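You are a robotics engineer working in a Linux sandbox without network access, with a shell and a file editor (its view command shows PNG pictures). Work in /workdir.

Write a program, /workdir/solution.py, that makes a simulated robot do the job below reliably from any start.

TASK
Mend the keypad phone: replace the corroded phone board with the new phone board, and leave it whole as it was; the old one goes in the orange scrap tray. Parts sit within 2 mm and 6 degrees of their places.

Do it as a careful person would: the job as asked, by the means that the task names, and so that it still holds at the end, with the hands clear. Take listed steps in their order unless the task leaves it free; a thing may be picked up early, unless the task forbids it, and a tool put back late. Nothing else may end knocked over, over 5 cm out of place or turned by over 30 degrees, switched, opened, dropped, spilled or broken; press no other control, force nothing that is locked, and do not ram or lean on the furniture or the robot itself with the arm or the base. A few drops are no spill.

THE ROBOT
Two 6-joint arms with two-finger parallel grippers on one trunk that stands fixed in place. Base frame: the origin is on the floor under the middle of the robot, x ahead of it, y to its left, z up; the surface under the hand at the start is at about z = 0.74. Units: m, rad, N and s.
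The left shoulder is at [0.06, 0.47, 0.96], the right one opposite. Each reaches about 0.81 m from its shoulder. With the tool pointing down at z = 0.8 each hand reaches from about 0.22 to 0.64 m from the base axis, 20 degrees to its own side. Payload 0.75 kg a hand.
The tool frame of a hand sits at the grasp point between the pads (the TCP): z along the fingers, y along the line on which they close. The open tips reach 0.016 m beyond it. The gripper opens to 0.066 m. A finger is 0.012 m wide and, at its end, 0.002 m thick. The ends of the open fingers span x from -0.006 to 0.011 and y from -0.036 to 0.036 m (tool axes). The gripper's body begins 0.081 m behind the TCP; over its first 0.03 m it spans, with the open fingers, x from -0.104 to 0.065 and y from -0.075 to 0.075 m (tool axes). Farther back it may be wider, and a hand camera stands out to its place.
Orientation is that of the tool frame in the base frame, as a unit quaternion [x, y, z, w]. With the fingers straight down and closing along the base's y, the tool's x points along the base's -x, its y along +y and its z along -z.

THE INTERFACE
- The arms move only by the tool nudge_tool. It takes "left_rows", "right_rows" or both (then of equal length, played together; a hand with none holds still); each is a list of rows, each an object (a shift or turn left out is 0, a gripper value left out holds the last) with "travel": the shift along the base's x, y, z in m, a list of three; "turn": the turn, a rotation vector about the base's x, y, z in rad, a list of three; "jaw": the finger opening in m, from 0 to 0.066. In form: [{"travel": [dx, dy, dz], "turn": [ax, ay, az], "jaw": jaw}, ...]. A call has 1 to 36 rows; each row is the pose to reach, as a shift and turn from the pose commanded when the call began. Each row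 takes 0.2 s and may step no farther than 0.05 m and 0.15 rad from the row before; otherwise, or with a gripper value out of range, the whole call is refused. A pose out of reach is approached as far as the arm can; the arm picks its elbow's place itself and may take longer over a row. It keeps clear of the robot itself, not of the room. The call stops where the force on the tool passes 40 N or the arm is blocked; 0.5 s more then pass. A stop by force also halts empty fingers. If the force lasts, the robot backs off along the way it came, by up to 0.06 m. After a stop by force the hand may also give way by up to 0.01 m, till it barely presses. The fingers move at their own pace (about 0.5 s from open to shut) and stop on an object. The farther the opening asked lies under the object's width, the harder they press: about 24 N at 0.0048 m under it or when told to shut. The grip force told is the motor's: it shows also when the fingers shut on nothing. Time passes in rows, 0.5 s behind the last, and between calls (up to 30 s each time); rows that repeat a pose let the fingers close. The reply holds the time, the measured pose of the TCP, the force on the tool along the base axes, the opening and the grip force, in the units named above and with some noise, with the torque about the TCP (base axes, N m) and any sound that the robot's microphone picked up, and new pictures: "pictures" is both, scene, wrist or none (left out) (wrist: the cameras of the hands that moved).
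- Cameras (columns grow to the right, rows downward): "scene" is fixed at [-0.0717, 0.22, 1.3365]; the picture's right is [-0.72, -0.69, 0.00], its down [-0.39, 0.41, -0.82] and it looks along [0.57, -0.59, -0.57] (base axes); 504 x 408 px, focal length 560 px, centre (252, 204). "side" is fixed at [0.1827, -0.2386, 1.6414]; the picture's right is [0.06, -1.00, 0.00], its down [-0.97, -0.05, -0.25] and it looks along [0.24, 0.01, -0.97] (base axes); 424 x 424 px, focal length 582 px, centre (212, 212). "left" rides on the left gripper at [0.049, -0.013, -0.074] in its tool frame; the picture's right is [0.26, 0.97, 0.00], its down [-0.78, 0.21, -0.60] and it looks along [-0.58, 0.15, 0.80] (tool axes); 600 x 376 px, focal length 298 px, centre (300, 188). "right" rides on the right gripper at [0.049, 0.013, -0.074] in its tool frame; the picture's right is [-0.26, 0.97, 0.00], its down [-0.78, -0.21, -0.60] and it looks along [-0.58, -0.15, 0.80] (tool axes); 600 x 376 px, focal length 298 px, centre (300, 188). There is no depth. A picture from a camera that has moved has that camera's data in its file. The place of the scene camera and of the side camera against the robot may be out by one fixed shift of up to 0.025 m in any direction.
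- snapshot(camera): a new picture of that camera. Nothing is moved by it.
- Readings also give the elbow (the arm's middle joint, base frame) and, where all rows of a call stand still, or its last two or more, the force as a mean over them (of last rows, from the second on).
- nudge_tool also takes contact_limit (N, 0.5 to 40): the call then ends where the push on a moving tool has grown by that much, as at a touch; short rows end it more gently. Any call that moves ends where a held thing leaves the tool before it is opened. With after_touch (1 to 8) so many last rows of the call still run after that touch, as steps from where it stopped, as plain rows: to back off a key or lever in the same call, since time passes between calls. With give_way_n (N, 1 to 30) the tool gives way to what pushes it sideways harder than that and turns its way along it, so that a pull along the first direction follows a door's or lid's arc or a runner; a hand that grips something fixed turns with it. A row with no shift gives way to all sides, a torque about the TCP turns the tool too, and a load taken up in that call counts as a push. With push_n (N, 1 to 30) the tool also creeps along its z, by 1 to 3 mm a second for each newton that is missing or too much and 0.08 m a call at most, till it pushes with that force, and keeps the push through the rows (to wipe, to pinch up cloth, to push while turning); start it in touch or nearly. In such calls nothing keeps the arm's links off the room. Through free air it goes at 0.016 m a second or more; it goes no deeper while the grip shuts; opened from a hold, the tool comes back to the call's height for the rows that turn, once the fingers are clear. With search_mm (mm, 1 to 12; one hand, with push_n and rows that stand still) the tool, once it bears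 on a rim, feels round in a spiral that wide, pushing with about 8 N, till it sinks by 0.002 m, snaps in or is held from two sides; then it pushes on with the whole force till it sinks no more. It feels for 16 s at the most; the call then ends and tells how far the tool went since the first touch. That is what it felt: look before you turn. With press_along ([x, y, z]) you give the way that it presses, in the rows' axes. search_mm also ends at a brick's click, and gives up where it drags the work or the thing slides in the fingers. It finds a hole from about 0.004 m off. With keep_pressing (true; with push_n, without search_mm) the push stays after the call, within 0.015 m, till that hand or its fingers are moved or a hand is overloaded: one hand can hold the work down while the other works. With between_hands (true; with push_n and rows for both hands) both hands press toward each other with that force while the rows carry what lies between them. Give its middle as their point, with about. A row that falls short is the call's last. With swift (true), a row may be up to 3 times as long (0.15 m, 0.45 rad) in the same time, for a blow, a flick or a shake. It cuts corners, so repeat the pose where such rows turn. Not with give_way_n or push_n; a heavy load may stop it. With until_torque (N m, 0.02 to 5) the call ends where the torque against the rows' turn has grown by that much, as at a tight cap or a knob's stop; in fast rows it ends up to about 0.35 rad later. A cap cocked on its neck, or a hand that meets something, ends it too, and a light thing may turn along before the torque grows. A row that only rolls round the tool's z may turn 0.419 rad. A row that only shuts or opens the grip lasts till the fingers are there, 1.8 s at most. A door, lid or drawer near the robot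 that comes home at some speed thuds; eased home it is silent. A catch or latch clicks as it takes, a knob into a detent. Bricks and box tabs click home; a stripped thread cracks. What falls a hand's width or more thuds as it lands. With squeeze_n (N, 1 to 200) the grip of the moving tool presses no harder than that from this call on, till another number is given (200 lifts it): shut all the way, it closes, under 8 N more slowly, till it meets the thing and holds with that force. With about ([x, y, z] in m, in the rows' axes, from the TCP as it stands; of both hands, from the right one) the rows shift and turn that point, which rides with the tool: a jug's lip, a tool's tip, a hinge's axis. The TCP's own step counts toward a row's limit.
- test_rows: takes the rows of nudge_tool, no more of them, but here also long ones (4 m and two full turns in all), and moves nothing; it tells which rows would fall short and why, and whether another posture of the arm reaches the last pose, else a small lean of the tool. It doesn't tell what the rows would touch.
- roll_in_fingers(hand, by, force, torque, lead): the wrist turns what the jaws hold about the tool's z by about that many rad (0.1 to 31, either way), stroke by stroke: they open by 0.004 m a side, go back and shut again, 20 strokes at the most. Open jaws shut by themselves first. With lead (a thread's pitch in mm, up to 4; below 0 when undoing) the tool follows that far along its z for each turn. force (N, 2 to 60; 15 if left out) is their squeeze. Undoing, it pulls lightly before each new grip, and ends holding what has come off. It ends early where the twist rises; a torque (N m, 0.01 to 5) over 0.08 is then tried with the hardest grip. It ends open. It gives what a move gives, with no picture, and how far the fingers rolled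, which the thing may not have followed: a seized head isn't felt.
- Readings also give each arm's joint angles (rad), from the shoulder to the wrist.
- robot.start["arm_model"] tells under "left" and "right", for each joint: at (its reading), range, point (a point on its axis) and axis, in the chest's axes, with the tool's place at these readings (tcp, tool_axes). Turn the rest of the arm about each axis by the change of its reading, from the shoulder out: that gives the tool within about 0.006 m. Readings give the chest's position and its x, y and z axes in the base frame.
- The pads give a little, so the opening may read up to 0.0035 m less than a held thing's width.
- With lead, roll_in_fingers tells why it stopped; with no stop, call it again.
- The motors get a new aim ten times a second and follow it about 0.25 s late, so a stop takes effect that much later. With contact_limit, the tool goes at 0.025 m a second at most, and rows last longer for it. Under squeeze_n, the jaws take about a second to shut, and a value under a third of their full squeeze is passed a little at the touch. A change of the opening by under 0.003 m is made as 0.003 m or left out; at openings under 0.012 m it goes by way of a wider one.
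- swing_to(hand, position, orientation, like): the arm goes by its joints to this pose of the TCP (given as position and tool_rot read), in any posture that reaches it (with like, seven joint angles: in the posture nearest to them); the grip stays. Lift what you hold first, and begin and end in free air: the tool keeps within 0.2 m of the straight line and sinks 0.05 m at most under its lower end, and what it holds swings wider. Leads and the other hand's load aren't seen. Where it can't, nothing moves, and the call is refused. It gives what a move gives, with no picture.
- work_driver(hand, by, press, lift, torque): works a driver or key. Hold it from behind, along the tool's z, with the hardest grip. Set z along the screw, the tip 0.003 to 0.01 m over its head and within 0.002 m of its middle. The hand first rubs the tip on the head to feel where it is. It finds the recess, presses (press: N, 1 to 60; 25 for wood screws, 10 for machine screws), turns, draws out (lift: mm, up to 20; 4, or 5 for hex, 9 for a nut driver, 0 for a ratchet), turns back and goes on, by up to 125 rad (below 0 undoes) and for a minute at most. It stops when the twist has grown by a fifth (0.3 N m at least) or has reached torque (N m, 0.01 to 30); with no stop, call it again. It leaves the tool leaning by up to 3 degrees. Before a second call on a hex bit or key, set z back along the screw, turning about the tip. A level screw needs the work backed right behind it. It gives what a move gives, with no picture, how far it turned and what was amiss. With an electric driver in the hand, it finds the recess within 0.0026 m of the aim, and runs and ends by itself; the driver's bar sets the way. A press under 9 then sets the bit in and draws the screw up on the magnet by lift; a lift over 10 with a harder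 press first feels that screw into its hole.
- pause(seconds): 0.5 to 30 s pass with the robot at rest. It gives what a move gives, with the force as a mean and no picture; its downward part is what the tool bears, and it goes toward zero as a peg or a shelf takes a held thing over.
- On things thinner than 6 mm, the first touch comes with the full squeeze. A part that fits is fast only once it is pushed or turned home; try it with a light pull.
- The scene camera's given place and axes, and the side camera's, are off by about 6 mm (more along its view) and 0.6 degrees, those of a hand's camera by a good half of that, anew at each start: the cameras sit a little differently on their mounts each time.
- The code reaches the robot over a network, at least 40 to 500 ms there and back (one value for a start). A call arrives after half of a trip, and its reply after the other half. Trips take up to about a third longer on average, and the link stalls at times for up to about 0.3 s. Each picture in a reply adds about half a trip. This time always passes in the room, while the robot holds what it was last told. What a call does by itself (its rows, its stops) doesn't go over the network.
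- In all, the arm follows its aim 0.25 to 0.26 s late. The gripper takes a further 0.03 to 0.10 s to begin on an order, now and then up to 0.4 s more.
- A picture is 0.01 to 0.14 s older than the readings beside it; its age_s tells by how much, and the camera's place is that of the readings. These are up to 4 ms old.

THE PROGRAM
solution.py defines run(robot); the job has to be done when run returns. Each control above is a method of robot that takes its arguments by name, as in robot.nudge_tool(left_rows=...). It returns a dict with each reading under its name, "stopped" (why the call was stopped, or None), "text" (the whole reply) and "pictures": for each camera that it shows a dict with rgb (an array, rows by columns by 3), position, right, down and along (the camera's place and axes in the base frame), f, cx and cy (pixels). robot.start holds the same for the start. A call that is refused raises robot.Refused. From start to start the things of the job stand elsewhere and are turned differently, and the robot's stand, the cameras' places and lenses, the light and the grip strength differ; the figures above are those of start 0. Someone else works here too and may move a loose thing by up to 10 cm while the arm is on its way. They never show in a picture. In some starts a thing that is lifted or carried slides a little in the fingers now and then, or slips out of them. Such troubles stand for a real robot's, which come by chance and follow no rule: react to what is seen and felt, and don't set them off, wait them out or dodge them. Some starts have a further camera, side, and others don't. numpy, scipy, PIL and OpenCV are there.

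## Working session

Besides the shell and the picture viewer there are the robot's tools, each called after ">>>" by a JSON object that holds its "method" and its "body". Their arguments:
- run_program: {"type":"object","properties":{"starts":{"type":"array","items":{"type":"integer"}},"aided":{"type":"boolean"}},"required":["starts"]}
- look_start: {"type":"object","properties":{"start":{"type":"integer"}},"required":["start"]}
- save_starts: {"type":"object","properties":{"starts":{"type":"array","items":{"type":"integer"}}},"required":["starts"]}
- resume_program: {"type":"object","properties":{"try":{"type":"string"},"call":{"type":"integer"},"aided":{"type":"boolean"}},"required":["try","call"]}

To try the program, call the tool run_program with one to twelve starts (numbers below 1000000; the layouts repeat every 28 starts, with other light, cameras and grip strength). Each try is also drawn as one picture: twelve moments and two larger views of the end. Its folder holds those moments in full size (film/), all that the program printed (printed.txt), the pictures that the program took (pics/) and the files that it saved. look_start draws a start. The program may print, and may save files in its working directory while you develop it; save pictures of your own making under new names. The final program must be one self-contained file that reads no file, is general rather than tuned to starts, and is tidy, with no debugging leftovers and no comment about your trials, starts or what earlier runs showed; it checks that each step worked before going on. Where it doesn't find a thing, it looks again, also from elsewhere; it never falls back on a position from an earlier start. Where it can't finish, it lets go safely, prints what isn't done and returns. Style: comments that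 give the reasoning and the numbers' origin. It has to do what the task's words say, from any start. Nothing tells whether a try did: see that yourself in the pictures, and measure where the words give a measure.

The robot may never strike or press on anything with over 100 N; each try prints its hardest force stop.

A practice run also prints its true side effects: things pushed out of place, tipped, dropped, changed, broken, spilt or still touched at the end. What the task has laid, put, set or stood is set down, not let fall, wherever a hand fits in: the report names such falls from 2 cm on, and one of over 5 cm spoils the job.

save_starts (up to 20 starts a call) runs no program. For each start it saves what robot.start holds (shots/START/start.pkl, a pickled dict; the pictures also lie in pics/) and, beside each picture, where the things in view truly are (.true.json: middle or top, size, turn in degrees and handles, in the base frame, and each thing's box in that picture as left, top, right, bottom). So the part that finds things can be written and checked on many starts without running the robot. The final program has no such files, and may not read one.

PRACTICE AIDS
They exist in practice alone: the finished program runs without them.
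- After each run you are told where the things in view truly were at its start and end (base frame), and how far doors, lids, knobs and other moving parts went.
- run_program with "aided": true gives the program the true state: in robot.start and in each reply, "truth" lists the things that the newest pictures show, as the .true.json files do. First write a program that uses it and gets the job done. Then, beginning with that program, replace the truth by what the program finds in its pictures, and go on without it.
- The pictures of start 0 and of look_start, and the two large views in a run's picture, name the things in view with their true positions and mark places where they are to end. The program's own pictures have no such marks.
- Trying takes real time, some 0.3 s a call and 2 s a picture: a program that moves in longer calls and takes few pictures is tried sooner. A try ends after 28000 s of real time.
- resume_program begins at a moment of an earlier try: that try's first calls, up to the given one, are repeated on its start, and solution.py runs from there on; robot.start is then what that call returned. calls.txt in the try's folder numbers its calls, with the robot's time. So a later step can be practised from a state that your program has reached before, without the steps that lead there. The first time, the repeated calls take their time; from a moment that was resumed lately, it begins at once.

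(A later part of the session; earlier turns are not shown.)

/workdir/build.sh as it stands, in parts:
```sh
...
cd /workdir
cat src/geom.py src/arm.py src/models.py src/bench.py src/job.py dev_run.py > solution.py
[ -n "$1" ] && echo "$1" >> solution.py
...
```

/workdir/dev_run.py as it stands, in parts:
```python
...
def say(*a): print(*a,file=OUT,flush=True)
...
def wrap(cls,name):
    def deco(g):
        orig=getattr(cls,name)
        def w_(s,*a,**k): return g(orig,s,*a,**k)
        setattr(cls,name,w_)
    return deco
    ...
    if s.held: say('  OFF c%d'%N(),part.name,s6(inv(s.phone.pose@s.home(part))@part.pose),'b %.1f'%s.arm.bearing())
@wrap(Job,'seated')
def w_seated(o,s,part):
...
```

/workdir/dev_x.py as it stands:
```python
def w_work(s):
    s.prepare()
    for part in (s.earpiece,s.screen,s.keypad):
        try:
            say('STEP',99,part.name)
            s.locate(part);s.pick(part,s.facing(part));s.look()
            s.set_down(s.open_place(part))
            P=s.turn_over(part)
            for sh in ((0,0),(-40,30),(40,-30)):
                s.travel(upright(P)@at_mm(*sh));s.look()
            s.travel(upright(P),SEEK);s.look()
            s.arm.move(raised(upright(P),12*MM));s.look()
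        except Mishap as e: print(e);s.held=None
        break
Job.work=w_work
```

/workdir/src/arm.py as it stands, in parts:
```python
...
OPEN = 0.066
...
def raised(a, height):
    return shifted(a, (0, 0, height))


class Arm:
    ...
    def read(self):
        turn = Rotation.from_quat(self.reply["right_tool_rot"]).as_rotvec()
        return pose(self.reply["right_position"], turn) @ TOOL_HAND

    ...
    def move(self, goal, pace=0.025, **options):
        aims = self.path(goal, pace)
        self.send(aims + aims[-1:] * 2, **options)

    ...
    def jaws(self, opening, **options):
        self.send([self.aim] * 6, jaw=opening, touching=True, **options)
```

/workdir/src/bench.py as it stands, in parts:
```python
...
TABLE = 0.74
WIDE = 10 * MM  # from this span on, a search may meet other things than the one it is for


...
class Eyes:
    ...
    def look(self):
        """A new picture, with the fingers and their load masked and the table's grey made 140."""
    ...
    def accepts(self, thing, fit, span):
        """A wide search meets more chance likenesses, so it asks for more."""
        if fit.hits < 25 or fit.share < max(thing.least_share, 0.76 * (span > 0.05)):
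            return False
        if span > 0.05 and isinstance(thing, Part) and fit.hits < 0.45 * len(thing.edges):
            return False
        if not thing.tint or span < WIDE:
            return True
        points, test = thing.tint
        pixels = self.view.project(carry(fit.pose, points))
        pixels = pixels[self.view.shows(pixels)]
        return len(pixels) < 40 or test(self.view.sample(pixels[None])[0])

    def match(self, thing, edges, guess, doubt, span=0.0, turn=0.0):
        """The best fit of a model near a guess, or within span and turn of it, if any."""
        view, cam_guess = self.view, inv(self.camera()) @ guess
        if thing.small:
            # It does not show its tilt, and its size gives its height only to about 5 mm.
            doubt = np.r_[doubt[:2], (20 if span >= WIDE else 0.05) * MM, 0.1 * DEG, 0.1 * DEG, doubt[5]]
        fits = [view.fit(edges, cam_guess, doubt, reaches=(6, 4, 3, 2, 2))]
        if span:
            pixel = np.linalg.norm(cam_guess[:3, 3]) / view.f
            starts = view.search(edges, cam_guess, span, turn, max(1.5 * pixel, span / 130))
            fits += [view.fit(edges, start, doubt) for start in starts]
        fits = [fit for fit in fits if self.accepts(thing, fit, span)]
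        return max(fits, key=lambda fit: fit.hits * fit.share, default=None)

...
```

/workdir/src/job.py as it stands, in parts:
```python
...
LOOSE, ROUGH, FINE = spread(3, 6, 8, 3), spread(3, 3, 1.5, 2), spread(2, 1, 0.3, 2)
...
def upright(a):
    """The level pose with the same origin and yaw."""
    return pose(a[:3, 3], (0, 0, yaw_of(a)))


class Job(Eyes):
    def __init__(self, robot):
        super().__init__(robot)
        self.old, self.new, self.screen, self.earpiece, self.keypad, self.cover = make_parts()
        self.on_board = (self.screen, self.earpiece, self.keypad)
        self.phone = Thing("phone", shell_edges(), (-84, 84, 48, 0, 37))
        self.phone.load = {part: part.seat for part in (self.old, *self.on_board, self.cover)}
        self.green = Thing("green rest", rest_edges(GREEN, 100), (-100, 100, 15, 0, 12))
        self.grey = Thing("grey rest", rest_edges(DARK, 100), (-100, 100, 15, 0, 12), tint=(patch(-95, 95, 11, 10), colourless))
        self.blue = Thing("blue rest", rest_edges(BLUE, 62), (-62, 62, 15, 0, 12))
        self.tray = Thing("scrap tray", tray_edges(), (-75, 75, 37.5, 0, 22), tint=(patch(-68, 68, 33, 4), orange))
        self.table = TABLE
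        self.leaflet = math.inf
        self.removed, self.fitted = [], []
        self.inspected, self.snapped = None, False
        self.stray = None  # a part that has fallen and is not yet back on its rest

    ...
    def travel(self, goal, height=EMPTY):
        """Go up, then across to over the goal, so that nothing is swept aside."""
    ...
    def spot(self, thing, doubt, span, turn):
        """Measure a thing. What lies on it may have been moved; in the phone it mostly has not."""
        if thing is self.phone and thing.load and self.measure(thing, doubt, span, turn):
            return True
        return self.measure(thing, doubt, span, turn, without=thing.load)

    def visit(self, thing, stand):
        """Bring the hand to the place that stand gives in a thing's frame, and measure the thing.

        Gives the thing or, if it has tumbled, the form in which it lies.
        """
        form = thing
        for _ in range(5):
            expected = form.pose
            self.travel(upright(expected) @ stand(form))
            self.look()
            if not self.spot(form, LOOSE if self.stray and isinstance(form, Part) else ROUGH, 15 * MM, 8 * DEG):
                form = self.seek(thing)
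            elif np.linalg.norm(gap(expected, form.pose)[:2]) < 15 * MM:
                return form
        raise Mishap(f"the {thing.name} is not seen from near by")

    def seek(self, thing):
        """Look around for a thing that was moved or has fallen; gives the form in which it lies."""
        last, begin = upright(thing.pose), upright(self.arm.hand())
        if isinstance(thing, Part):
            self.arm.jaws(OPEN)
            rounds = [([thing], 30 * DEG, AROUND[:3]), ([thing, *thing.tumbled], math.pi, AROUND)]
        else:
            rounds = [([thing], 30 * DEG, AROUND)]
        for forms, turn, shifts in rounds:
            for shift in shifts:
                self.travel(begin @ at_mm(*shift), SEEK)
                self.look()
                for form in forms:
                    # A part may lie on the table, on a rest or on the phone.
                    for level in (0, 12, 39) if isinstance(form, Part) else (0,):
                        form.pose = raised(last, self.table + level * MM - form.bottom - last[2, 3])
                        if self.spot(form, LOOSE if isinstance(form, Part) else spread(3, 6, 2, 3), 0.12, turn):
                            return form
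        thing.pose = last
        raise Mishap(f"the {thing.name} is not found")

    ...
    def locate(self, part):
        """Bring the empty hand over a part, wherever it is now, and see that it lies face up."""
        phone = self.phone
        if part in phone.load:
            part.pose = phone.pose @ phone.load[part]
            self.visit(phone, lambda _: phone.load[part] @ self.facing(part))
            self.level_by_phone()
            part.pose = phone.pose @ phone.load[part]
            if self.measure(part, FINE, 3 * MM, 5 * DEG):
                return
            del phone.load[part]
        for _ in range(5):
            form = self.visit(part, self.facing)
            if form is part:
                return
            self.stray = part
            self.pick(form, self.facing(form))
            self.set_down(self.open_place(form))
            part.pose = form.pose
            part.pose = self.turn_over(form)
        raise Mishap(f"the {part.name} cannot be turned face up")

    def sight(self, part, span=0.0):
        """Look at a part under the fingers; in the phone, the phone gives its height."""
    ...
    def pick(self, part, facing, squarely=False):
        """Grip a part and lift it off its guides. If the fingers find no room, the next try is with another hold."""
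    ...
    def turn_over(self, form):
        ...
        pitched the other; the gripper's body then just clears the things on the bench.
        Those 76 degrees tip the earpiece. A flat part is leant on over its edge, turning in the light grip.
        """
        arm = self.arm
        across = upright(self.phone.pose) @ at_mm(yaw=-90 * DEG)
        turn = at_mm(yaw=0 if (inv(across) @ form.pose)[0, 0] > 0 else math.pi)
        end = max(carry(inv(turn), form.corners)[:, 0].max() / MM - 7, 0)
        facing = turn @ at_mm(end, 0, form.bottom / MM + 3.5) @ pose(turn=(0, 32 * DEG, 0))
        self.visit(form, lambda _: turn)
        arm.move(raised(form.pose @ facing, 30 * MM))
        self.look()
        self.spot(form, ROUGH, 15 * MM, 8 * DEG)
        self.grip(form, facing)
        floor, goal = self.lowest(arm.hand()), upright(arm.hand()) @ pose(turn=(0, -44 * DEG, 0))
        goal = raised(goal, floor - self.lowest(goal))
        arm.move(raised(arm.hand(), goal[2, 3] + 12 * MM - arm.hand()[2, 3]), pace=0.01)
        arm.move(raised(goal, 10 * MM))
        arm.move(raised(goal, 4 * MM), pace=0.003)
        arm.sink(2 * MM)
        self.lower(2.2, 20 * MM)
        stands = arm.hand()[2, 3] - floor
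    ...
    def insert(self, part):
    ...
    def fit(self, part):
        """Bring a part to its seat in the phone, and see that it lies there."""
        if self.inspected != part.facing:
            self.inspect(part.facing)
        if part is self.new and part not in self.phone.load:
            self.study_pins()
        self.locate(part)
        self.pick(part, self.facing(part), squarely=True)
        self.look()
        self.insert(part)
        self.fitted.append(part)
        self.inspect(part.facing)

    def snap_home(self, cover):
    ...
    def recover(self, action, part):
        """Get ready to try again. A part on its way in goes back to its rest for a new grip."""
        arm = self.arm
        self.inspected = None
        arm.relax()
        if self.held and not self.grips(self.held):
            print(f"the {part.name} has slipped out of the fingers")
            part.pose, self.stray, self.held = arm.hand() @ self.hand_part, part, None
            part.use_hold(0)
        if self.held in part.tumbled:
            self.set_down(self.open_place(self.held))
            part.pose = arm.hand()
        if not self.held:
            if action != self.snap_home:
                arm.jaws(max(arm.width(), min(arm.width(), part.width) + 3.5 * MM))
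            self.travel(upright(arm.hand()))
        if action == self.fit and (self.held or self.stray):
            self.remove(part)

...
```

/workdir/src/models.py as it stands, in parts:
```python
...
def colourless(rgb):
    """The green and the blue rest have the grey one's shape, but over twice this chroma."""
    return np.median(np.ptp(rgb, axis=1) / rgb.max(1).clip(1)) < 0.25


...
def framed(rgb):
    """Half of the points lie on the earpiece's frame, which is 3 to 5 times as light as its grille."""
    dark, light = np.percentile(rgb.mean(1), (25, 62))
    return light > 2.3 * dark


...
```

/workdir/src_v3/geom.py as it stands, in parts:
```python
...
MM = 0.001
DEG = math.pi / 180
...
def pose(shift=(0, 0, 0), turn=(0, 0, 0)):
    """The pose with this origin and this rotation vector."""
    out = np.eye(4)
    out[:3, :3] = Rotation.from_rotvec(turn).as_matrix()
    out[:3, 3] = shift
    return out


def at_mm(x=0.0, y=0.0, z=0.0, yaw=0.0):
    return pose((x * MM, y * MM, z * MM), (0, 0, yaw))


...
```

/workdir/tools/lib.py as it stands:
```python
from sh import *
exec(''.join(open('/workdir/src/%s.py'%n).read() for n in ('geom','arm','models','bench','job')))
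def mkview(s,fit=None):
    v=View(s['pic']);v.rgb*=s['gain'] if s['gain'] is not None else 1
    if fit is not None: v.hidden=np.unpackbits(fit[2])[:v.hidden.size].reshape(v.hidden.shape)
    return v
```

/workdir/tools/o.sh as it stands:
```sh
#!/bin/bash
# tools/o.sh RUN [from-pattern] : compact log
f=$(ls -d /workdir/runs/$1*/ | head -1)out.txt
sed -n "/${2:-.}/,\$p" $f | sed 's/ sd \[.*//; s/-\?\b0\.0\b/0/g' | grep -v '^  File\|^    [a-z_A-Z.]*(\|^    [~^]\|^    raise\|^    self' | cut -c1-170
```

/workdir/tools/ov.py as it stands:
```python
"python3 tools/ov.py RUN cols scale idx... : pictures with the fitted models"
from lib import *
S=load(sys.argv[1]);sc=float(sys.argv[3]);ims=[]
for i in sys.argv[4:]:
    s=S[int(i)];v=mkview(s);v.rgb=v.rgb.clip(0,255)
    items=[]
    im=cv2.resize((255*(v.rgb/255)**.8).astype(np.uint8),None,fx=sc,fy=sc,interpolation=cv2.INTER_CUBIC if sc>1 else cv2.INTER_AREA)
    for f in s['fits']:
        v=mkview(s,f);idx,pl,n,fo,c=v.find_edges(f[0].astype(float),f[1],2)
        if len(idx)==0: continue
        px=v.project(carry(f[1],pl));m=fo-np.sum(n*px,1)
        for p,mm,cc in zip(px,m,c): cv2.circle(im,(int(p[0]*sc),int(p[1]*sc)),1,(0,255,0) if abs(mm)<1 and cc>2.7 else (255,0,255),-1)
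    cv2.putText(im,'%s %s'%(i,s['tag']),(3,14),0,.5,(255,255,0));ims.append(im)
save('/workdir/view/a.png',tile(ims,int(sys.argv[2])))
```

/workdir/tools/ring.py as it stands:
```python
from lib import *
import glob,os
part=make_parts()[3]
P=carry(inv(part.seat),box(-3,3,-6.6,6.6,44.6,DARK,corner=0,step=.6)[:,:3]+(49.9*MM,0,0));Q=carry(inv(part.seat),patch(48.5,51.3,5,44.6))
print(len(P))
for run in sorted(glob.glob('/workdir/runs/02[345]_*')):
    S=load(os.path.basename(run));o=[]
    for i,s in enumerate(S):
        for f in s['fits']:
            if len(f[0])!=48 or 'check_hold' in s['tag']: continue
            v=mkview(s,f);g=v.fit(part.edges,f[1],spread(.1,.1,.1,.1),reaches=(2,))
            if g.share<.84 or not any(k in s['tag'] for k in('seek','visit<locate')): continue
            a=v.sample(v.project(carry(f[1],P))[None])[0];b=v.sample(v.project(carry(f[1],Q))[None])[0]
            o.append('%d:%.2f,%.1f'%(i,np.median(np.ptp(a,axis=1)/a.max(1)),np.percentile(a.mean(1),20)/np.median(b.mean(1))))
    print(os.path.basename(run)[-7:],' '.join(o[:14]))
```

>>> {"method": "resume_program", "body": {"try": "024_start13", "call": 119}}

```text
start 13: the program ran to its end; ended at 282 s after 80 calls; force stops 0; side effects: none; picture: runs/026_start13/film.png
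truly, at the start (base frame, m): new phone board middle [0.395, -0.15, 0.755], turned -87.0 degrees; small phone screen middle [0.467, -0.245, 0.782], turned -90.0 degrees; black keypad middle [0.418, -0.245, 0.783], turned -90.0 degrees; red front cover middle [0.445, -0.245, 0.78], turned -90.0 degrees; scrap top [0.445, -0.05, 0.744], turned -90.0 degrees; orange scrap tray middle [0.445, -0.05, 0.751], turned -90.0 degrees; woofer middle [0.315, 0.105, 0.756], turned -90.0 degrees; woofer middle [0.405, 0.105, 0.756], turned -90.0 degrees; blue board rest middle [0.394, -0.15, 0.746], turned -87.0 degrees; tweeter middle [0.49, 0.105, 0.752], turned -90.0 degrees; grey front panel middle [0.405, 0.197, 0.748], turned -90.0 degrees; phone holder middle [0.445, -0.245, 0.762], turned -90.0 degrees; grey parts rest middle [0.43, -0.35, 0.746], turned -90.0 degrees; green parts rest middle [0.43, -0.425, 0.746], turned -90.0 degrees; brown speaker cabinet middle [0.405, 0.3, 0.771], turned -90.0 degrees; phone leaflet middle [0.626, -0.292, 0.887], turned -90.0 degrees
truly, at the end (base frame, m): new phone board middle [0.395, -0.15, 0.755], turned -87.0 degrees; small phone screen middle [0.467, -0.245, 0.782], turned -90.0 degrees; earpiece middle [0.302, -0.313, 0.742], turned -1.0 degrees; black keypad middle [0.383, -0.35, 0.756], turned -91.0 degrees; red front cover middle [0.415, -0.426, 0.758], turned -90.0 degrees; corroded phone board middle [0.446, -0.245, 0.779], turned -89.0 degrees; scrap top [0.445, -0.05, 0.744], turned -90.0 degrees; grey parts rest middle [0.43, -0.35, 0.746], turned -90.0 degrees; phone holder middle [0.445, -0.245, 0.762], turned -90.0 degrees; green parts rest middle [0.43, -0.425, 0.746], turned -90.0 degrees; blue board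 rest middle [0.394, -0.15, 0.746], turned -87.0 degrees; woofer middle [0.315, 0.105, 0.756], turned -90.0 degrees; brown speaker cabinet middle [0.405, 0.3, 0.771], turned -90.0 degrees; grey front panel middle [0.405, 0.197, 0.748], turned -90.0 degrees; woofer middle [0.405, 0.105, 0.756], turned -90.0 degrees; phone leaflet middle [0.626, -0.292, 0.887], turned -90.0 degrees
the earpiece is not seen from near by
Not done: the new board is not in the phone; the earpiece is not in the phone; the keypad 
calls 199 pics 15 88s
```

```bash
cd /workdir && tools/o.sh 026 STEP | head -50 | cut -c1-150; python3 tools/ov.py 026_start13 3 0.85 0 2 3 4 5 6
```

```text
STEP 99 earpiece
    move c120 travel<visit<locate [0 0 58.1|0 0 0] err [0.5 -0.2 -0.9|-0.2 -0.1 -0.2] b -1.6 w 25.5
    move c121 travel<visit<locate [0 0.2 0.9|0.7 -0.8 0.9] err [0.6 0.6 0.3|0 -0.1 0] b -0.6 w 25.5
  #0 c122 measure<spot<visit earpiece 48 1.00  d [-0.8 -0.6 -5.8|0 0 -0.1] hand [0.4 0.7 74.0|0.5 -1.0 0.1]
    move c123 grip<pick [-1.3 -1.2 -65.2|-0.5 1.0 -0.1] err [1.2 0 0.1|0.1 -0.2 -0.3] b 0.6 w 25.5
  #1 c124 measure<sight<grip earpiece 46 0.96  d [-2.1 1.3 0|0 0 0.5] hand [3.3 -1.4 8.9|0.1 -0.2 -0.8]
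    settle 2 calls [3.4 -1.2 2.1|0.1 -0.2 -0.8] -> [0.1 -0.1 0.8|-0.2 0.4 -0.2] b -0.1
    settle 1 calls [-3.5 -2.6 0|0 0 0] -> [0.3 -0.3 0|0.2 -0.2 0.1] b 0
    sink c128 3.0 [-1.6 -0.6 -3.1|-0.2 0.3 0] b -0.2
    deepen c129 [0.1 0.1 -0.4|0 -0.1 0] b 1.0
    deepen c130 [0.1 -0.4 -0.3|0 0.1 0] b 3.6
    move c131 feel_under<grip<pick [0 0 5.0|0 0 0] err [-0.5 -0.3 -0.5|0 0.2 0.2] b -1.6 w 25.5
  #2 c132 measure<sight<feel_under earpiece 48 1.00  d [3.0 -1.1 0|0 0 0] hand [-0.8 2.1 2.0|-0.2 0.8 0.1]
    move c133 grip<pick [0.8 -2.1 -0.5|0.2 -0.8 -0.1] err [1.1 -0.3 -0.4|0 -0.2 -0.3] b -0.3 w 25.5
    settle 9 calls [1.1 -0.2 1.1|0 -0.2 -0.3] -> [-0.5 -0.2 0|-0.1 0.3 0] b -0.4
  #3 c144 measure<sight<close_on earpiece 48 1.00  d [-0.1 0.4 0|0 0 0.1] hand [-0.3 -0.5 0.1|-0.1 0.3 -0.1]
    jaws c145 [-0.2 0.5 0.2|0.2 0.1 0.1] w 15.4 g 9.1 b -0.1
    move c146 pick [0 0 4.0|0 0 0] err [-0.5 0.7 -0.7|0.2 0.2 0] b -1.3 w 15.4
    move c147 pick [0.5 -0.7 4.7|-0.2 -0.2 0] err [-0.2 -1.1 -0.2|-0.4 0.1 -0.2] b -1.0 w 15.4
  #4 c148 check_hold<look earpiece 45 1.00  d [-0.1 0 0|0 0 0] hand [-0.4 0 0.3|0.2 0.4 0.1]
    move c149 travel<set_down [0 0 46.4|0 0 0] err [-1.0 0.7 -1.3|0.1 0.1 0.1] b -1.6 w 15.4
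    move c150 travel<set_down [0 0 10.0|0 0 0] err [-0.2 -0.1 -0.8|0 -0.1 -0.1] b -1.9 w 15.4
    move c153 travel<set_down [-30.7 -27.3 -10.1|-0.8 -0.7 -11.2] err [-0.5 0 -0.8|-0.8 0.5 0.2] b -0.7 w 15.4
    move c154 set_down [4.5 3.0 -44.1|0.8 -0.5 -0.2] err [1.2 0.1 1.4|0.1 0 0] b 1.1 w 15.4
    settle 1 calls [3.0 1.5 6.4|0.1 0 0] -> [1.2 0.4 1.5|-0.3 0.4 0] b 0.8
    sink c156 3.0 [-1.2 -1.0 -2.3|-0.1 0.4 0] b 0.7
    deepen c157 [-1.1 -0.8 -1.8|-0.2 0.2 0] b 0.3
    deepen c158 [-0.4 -0.2 -1.2|-0.1 0.1 0] b 0.7
    deepen c159 [-0.7 -0.6 -1.1|-0.2 0.3 0] b 2.3
    jaws c161 [-0.1 0.5 0.1|0.2 0 0] w 25.5 g 0 b -0.8
    move c162 let_go<set_down [0 0 10.8|0 0 0] err [-2.0 -1.6 -1.5|-0.5 0.7 -0.1] b -2.2 w 25.5
    move c163 travel<visit<turn_over [0 0 58.0|0 0 0] err [-0.3 0.2 -0.1|0 0 0] b -2.0 w 25.5
    move c164 travel<visit<turn_over [3.5 1.7 0.1|1.7 -2.6 0.2] err [0.5 0.2 1.0|0 -0.1 -0.2] b -0.3 w 25.5
  #5 c165 measure<spot<visit earpiece 48 1.00 BAD d [-0.3 0.1 3.4|0 0 -0.4] hand [-0.5 1.2 65.6|-1.5 -0.8 0.2]
    jaws c166 [0.1 0.4 0|0.2 -0.1 -0.1] w 65.5 g 0.1 b 0.2
    move c167 travel<seek<visit [0 0 59.0|0 0 0] err [0.1 1.1 1.2|0.2 -0.2 0.2] b -1.9 w 65.5
    move c168 travel<seek<visit [-0.2 -1.4 -1.2|-0.5 0.4 -0.1] err [0.4 -0.3 0.6|0.1 0.1 -0.1] b -0.8 w 65.5
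  #6 c169 measure<spot<seek earpiece 48 1.00  d [-3.5 -1.2 -2.4|0 0 -0.7] hand [3.4 0.4 130.2|0.1 -0.1 0.4]
    move c170 travel<visit<turn_over [0.4 -3.4 -40.6|-0.1 -0.1 -0.4] err [0.8 -0.3 0|-0.2 -0.1 0.1] b 0.6 w 65.5
    move c171 travel<visit<turn_over [-0.8 0.3 -20.0|0.2 0.1 -0.1] err [1.0 -0.3 0.6|-0.2 -0.3 -0.2] b 1.3 w 65.5
  #7 c172 measure<spot<visit earpiece 48 1.00 BAD d [2.8 1.4 3.5|0 0 0] hand [-3.1 -2.3 66.7|-0.3 0.2 -0.3]
    jaws c173 [-0.3 -0.2 -0.3|0 0.2 0] w 65.5 g 0 b 1.2
    move c174 travel<seek<visit [0 0 59.7|0 0 0] err [0.3 0.6 0.8|0.2 -0.2 0] b -1.3 w 65.5
    move c175 travel<seek<visit [0.1 -0.4 -0.8|-0.1 0.4 0] err [0.3 -0.2 1.1|0 -0.1 0] b -0.8 w 65.5
  #8 c176 measure<spot<seek earpiece 48 1.00  d [-0.7 0.4 -5.4|0 0 -0.4] hand [0.2 -1.6 133.7|-0.1 0 0.1]
    move c177 travel<visit<turn_over [-1.6 -0.2 -41.1|0 0.1 -0.1] err [0.1 0.1 1.1|0 0 0.1] b 0.9 w 65.5
    move c178 travel<visit<turn_over [-0.1 -0.1 -21.1|0 0 -0.1] err [0.5 0.5 1.1|0.1 0 0.1] b 0.8 w 65.5
  #9 c179 measure<spot<visit earpiece 48 1.00 BAD d [3.4 1.0 6.1|0 0 0.3] hand [-2.8 -1.5 67.6|0 -0.1 -0.2]
    jaws c180 [-0.2 -0.3 -1.0|0.2 -0.2 -0.2] w 65.5 g 0 b 1.1
    move c181 travel<seek<visit [0 0 59.9|0 0 0] err [-0.9 0.1 -0.6|-0.1 0.3 -0.2] b -2.1 w 65.5
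```

View /workdir/view/a.png

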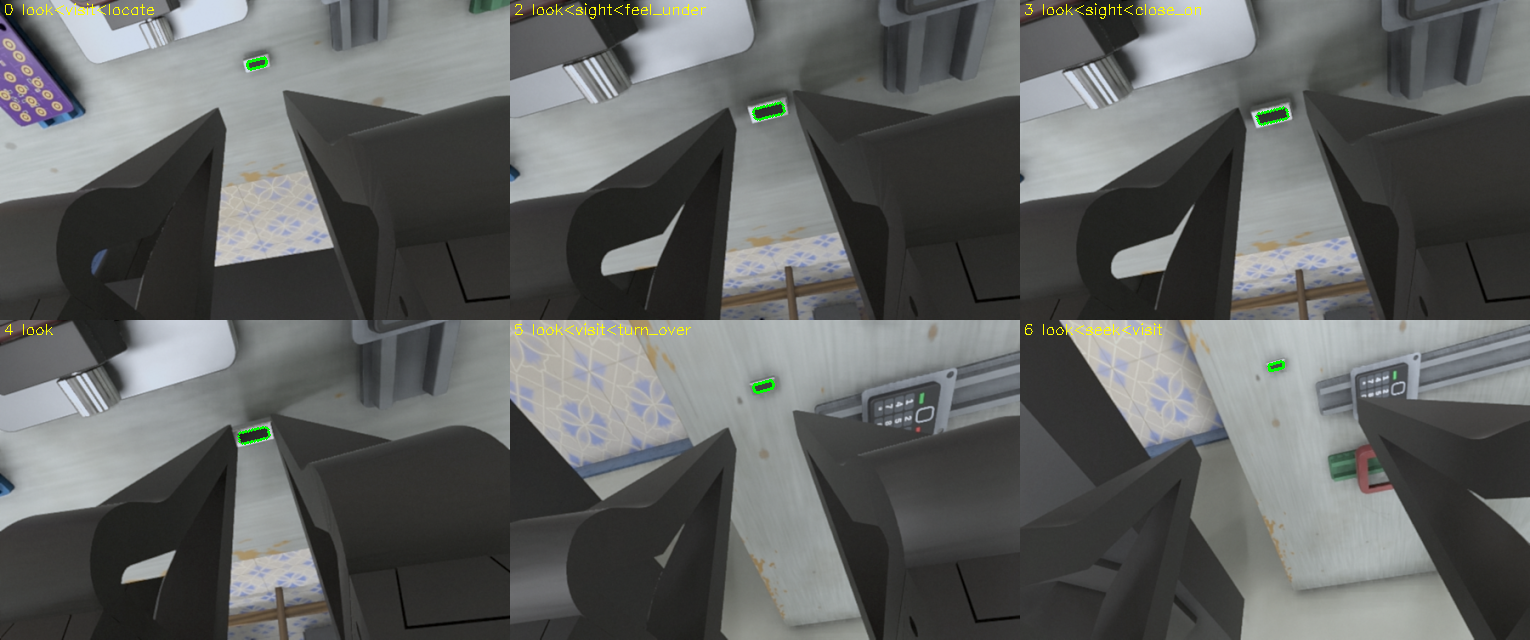

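```bash
cd /workdir/tools && sed -i "s/02\[345\]_/026_/; s/or not any(k in s\['tag'\] for k in('seek','visit<locate'))//" ring.py && python3 ring.py; cd ..; python3 - <<'EOF'
def sub(p,a,b,n=1):
    s=open(p).read();assert s.count(a)>=1,(p,a);assert n==0 or s.count(a)==n,(p,a,s.count(a));open(p,'w').write(s.replace(a,b))
A,B,M,J='src/arm.py','src/bench.py','src/models.py','src/job.py'
sub(B,'''            # It does not show its tilt, and its size gives its height only to about 5 mm.
            doubt = np.r_[doubt[:2], (20 if span >= WIDE else 0.05) * MM, 0.1 * DEG, 0.1 * DEG, doubt[5]]
''','''            # It does not show its tilt, and its size gives its height only to about 5 mm.
            height = 20 * MM if doubt[2] > 5 * MM else 0.05 * MM
            doubt = np.r_[doubt[:2], height, 0.1 * DEG, 0.1 * DEG, doubt[5]]
''')
sub(B,'''        if span > 0.05 and isinstance(thing, Part) and fit.hits < 0.45 * len(thing.edges):
            return False
        if not thing.tint or span < WIDE:
''','''        if span > 0.05 and isinstance(thing, Part) and fit.hits < 0.45 * len(thing.edges):
            return False
        if not thing.tint or span < (0.05 if isinstance(thing, Part) else 0.01):
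''')
sub(B,'''WIDE = 10 * MM  # from this span on, a search may meet other things than the one it is for
''','')
sub(J,'''        form = thing
        for _ in range(5):
            expected = form.pose
            self.travel(upright(expected) @ stand(form))
            self.look()
            if not self.spot(form, LOOSE if self.stray and isinstance(form, Part) else ROUGH, 15 * MM, 8 * DEG):
                form = self.seek(thing)
''','''        form = self.seek(thing) if thing is self.stray else thing
        for _ in range(5):
            expected = form.pose
            self.travel(upright(expected) @ stand(form))
            self.look()
            if not self.spot(form, LOOSE if thing is self.stray else ROUGH, 15 * MM, 8 * DEG):
                form = self.seek(thing)
''')
sub(J,'''        if isinstance(thing, Part):
            self.arm.jaws(OPEN)
''','''        if isinstance(thing, Part):
            self.stray = thing
            self.arm.jaws(OPEN)
''')
sub(J,'''            self.stray = part
            self.pick(form''','''            self.pick(form''')
sub(J,'''        self.stray = None  # a part that has fallen and is not yet back on its rest''','''        self.stray = None  # a part that has fallen or was moved, until it is put down again''')
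sub(J,'''        self.insert(part)
        self.fitted.append(part)
''','''        self.insert(part)
        self.fitted.append(part)
        self.stray = None
''')
sub(J,"if action == self.fit and (self.held or self.stray):","if action == self.fit and part in (self.held, self.stray):")
sub(J,'''        self.visit(form, lambda _: turn)
        arm.move(raised(form.pose @ facing, 30 * MM))
        self.look()
        self.spot(form, ROUGH, 15 * MM, 8 * DEG)
''','''        arm.move(raised(form.pose @ turn @ at_mm(end), 25 * MM))
        arm.move(raised(form.pose @ facing, 25 * MM))
        self.sight(form, 9 * MM)
''')
sub('dev_run.py','''@wrap(Job,'seated')''','''@wrap(Job,'feel_under')
def w_feel(o,s,part):
    z=part.pose[2,3];o(s,part);say('  FELT %.1f'%((part.pose[2,3]-z)*1e3),part.name)
@wrap(Job,'seated')''')
EOF
sed -i 's/SEATED\\|YAW/SEATED\\|YAW\\|FELT\\|DROP/' tools/s.sh
```

```text
64
start13 0:0.07,4.0 1:0.11,5.5 2:0.06,5.4 3:0.11,5.7 4:0.06,6.2 5:0.03,2.1 6:0.05,2.4 7:0.04,2.1 8:0.05,2.5 9:0.04,2.1 10:0.06,2.4 11:0.04,2.2 12:0.05,2.5 13:0.04,2.2
```

```bash
cd /workdir && python3 - <<'EOF'
def sub(p,a,b,n=1):
    s=open(p).read();assert s.count(a)>=1,(p,a);assert n==0 or s.count(a)==n,(p,a,s.count(a));open(p,'w').write(s.replace(a,b))
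A,B,M,J='src/arm.py','src/bench.py','src/models.py','src/job.py'
sub(M,'''which is 3 to 5 times as light as its grille."""
    dark, light = np.percentile(rgb.mean(1), (25, 62))
    return light > 2.3 * dark''','''which is 2 to 6 times as light as its grille."""
    dark, light = np.percentile(rgb.mean(1), (25, 62))
    return light > 1.75 * dark and colourless(rgb[rgb.mean(1) >= light])''')
EOF
sed -i 's/^        break$//' dev_x.py; sed -i 's/except Mishap as e: print(e);s.held=None/except Mishap as e: print(e);return/' dev_x.py;  ./build.sh; cat dev_x.py >> solution.py
```

```text
(no output)
```

>>> {"method": "resume_program", "body": {"try": "024_start13", "call": 119}}

```text
start 13: the program ran to its end; ended at 241 s after 47 calls; force stops 0; side effects: none; picture: runs/027_start13/film.png
truly, at the start (base frame, m): new phone board middle [0.395, -0.15, 0.755], turned -87.0 degrees; small phone screen middle [0.467, -0.245, 0.782], turned -90.0 degrees; black keypad middle [0.418, -0.245, 0.783], turned -90.0 degrees; red front cover middle [0.445, -0.245, 0.78], turned -90.0 degrees; scrap top [0.445, -0.05, 0.744], turned -90.0 degrees; orange scrap tray middle [0.445, -0.05, 0.751], turned -90.0 degrees; woofer middle [0.315, 0.105, 0.756], turned -90.0 degrees; woofer middle [0.405, 0.105, 0.756], turned -90.0 degrees; blue board rest middle [0.394, -0.15, 0.746], turned -87.0 degrees; tweeter middle [0.49, 0.105, 0.752], turned -90.0 degrees; grey front panel middle [0.405, 0.197, 0.748], turned -90.0 degrees; phone holder middle [0.445, -0.245, 0.762], turned -90.0 degrees; grey parts rest middle [0.43, -0.35, 0.746], turned -90.0 degrees; green parts rest middle [0.43, -0.425, 0.746], turned -90.0 degrees; brown speaker cabinet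 middle [0.405, 0.3, 0.771], turned -90.0 degrees; phone leaflet middle [0.626, -0.292, 0.887], turned -90.0 degrees
truly, at the end (base frame, m): new phone board middle [0.395, -0.15, 0.755], turned -87.0 degrees; small phone screen middle [0.467, -0.245, 0.782], turned -90.0 degrees; earpiece middle [0.303, -0.312, 0.742], turned -1.0 degrees; black keypad middle [0.383, -0.35, 0.756], turned -91.0 degrees; red front cover middle [0.415, -0.426, 0.758], turned -90.0 degrees; corroded phone board middle [0.446, -0.245, 0.779], turned -89.0 degrees; scrap top [0.445, -0.05, 0.744], turned -90.0 degrees; grey parts rest middle [0.43, -0.35, 0.746], turned -90.0 degrees; phone holder middle [0.445, -0.245, 0.762], turned -90.0 degrees; green parts rest middle [0.43, -0.425, 0.746], turned -90.0 degrees; blue board rest middle [0.394, -0.15, 0.746], turned -87.0 degrees; woofer middle [0.315, 0.105, 0.756], turned -90.0 degrees; brown speaker cabinet middle [0.405, 0.3, 0.771], turned -90.0 degrees; grey front panel middle [0.405, 0.197, 0.748], turned -90.0 degrees; woofer middle [0.405, 0.105, 0.756], turned -90.0 degrees; phone leaflet middle [0.626, -0.292, 0.887], turned -90.0 degrees
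the earpiece is not seen under the fingers
Not done: the new board is not in the phone; the earpiece is not in the phone; the keypad 
calls 166 pics 6 54s
```

```bash
cd /workdir && tools/o.sh 027 STEP | grep -A8 'FELT\|let_go' | cut -c1-150; python3 tools/ov.py 027_start13 1 1.3 5
```

```text
  FELT 0.4 earpiece
    move c138 grip<pick [0.6 0 -0.6|0.6 -1.2 -0.1] err [0.2 -0.2 -0.7|-0.1 0 -0.1] b -0.8 w 25.5
    settle 1 calls [0.2 -0.2 0.8|-0.1 0 -0.1] -> [-0.2 -0.4 0.3|0.1 0 -0.2] b -0.2
  #3 c141 measure<sight<close_on earpiece 48 1.00  d [-0.2 0.2 0|0 0 0] hand [-0.7 -0.6 0.2|0 0.1 -0.1]
    jaws c142 [0.5 -0.3 0.1|-0.1 -0.1 -0.2] w 15.4 g 9.3 b 0
    move c143 pick [0 0 4.0|0 0 0] err [-0.8 0.2 -0.9|0.1 0.3 0.1] b -2.3 w 15.4
    move c144 pick [0.8 -0.2 4.9|-0.1 -0.3 -0.1] err [-0.5 -0.4 -1.0|-0.1 0.2 0.1] b -0.9 w 15.4
  #4 c145 check_hold<look earpiece 45 1.00  d [-0.3 -1.0 0|0 0 0] hand [0.1 0 0.3|-0.1 0 -0.3]
    move c146 travel<set_down [0 0 47.4|0 0 0] err [-0.2 -0.4 0.2|-0.2 0.2 -0.1] b -1.9 w 15.4
--
    move c160 let_go<set_down [0 0 10.8|0 0 0] err [-1.8 -1.0 -1.0|-0.2 0.4 0] b -2.3 w 25.5
    move c161 turn_over [1.9 0.6 14.8|0.1 -0.4 0.4] err [-0.2 0.2 0|0.1 -0.2 -0.1] b -1.5 w 25.5
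    move c162 turn_over [0.3 -0.2 0.7|31.9 0.9 -0.5] err [0.6 0.9 1.3|1.5 -1.4 -2.2] b 1.6 w 25.5
  #5 c163 measure<sight<turn_over earpiece 19 0.40 BAD d [-5.2 8.3 0|0 0 -0.4] hand [5.7 -8.4 27.0|-51.5 2.8 171.0]
PRINT c163 the earpiece is not seen under the fingers
    move c165 travel<withdraw [0 0 101.4|0 0 0] err [-0.5 0 0.6|0.2 0.1 0.3] b -1.7 w 25.5
    move c166 travel<withdraw [0.5 0 -0.6|-0.2 -0.1 -0.3] err [-1.2 0.5 0.4|0 0.3 0.3] b -0.5 w 25.5
PRINT c166 Not done: the new board is not in the phone; the earpiece is not in the phone; the keypad 
PRINT c166 calls 166 pics 6 54s
```

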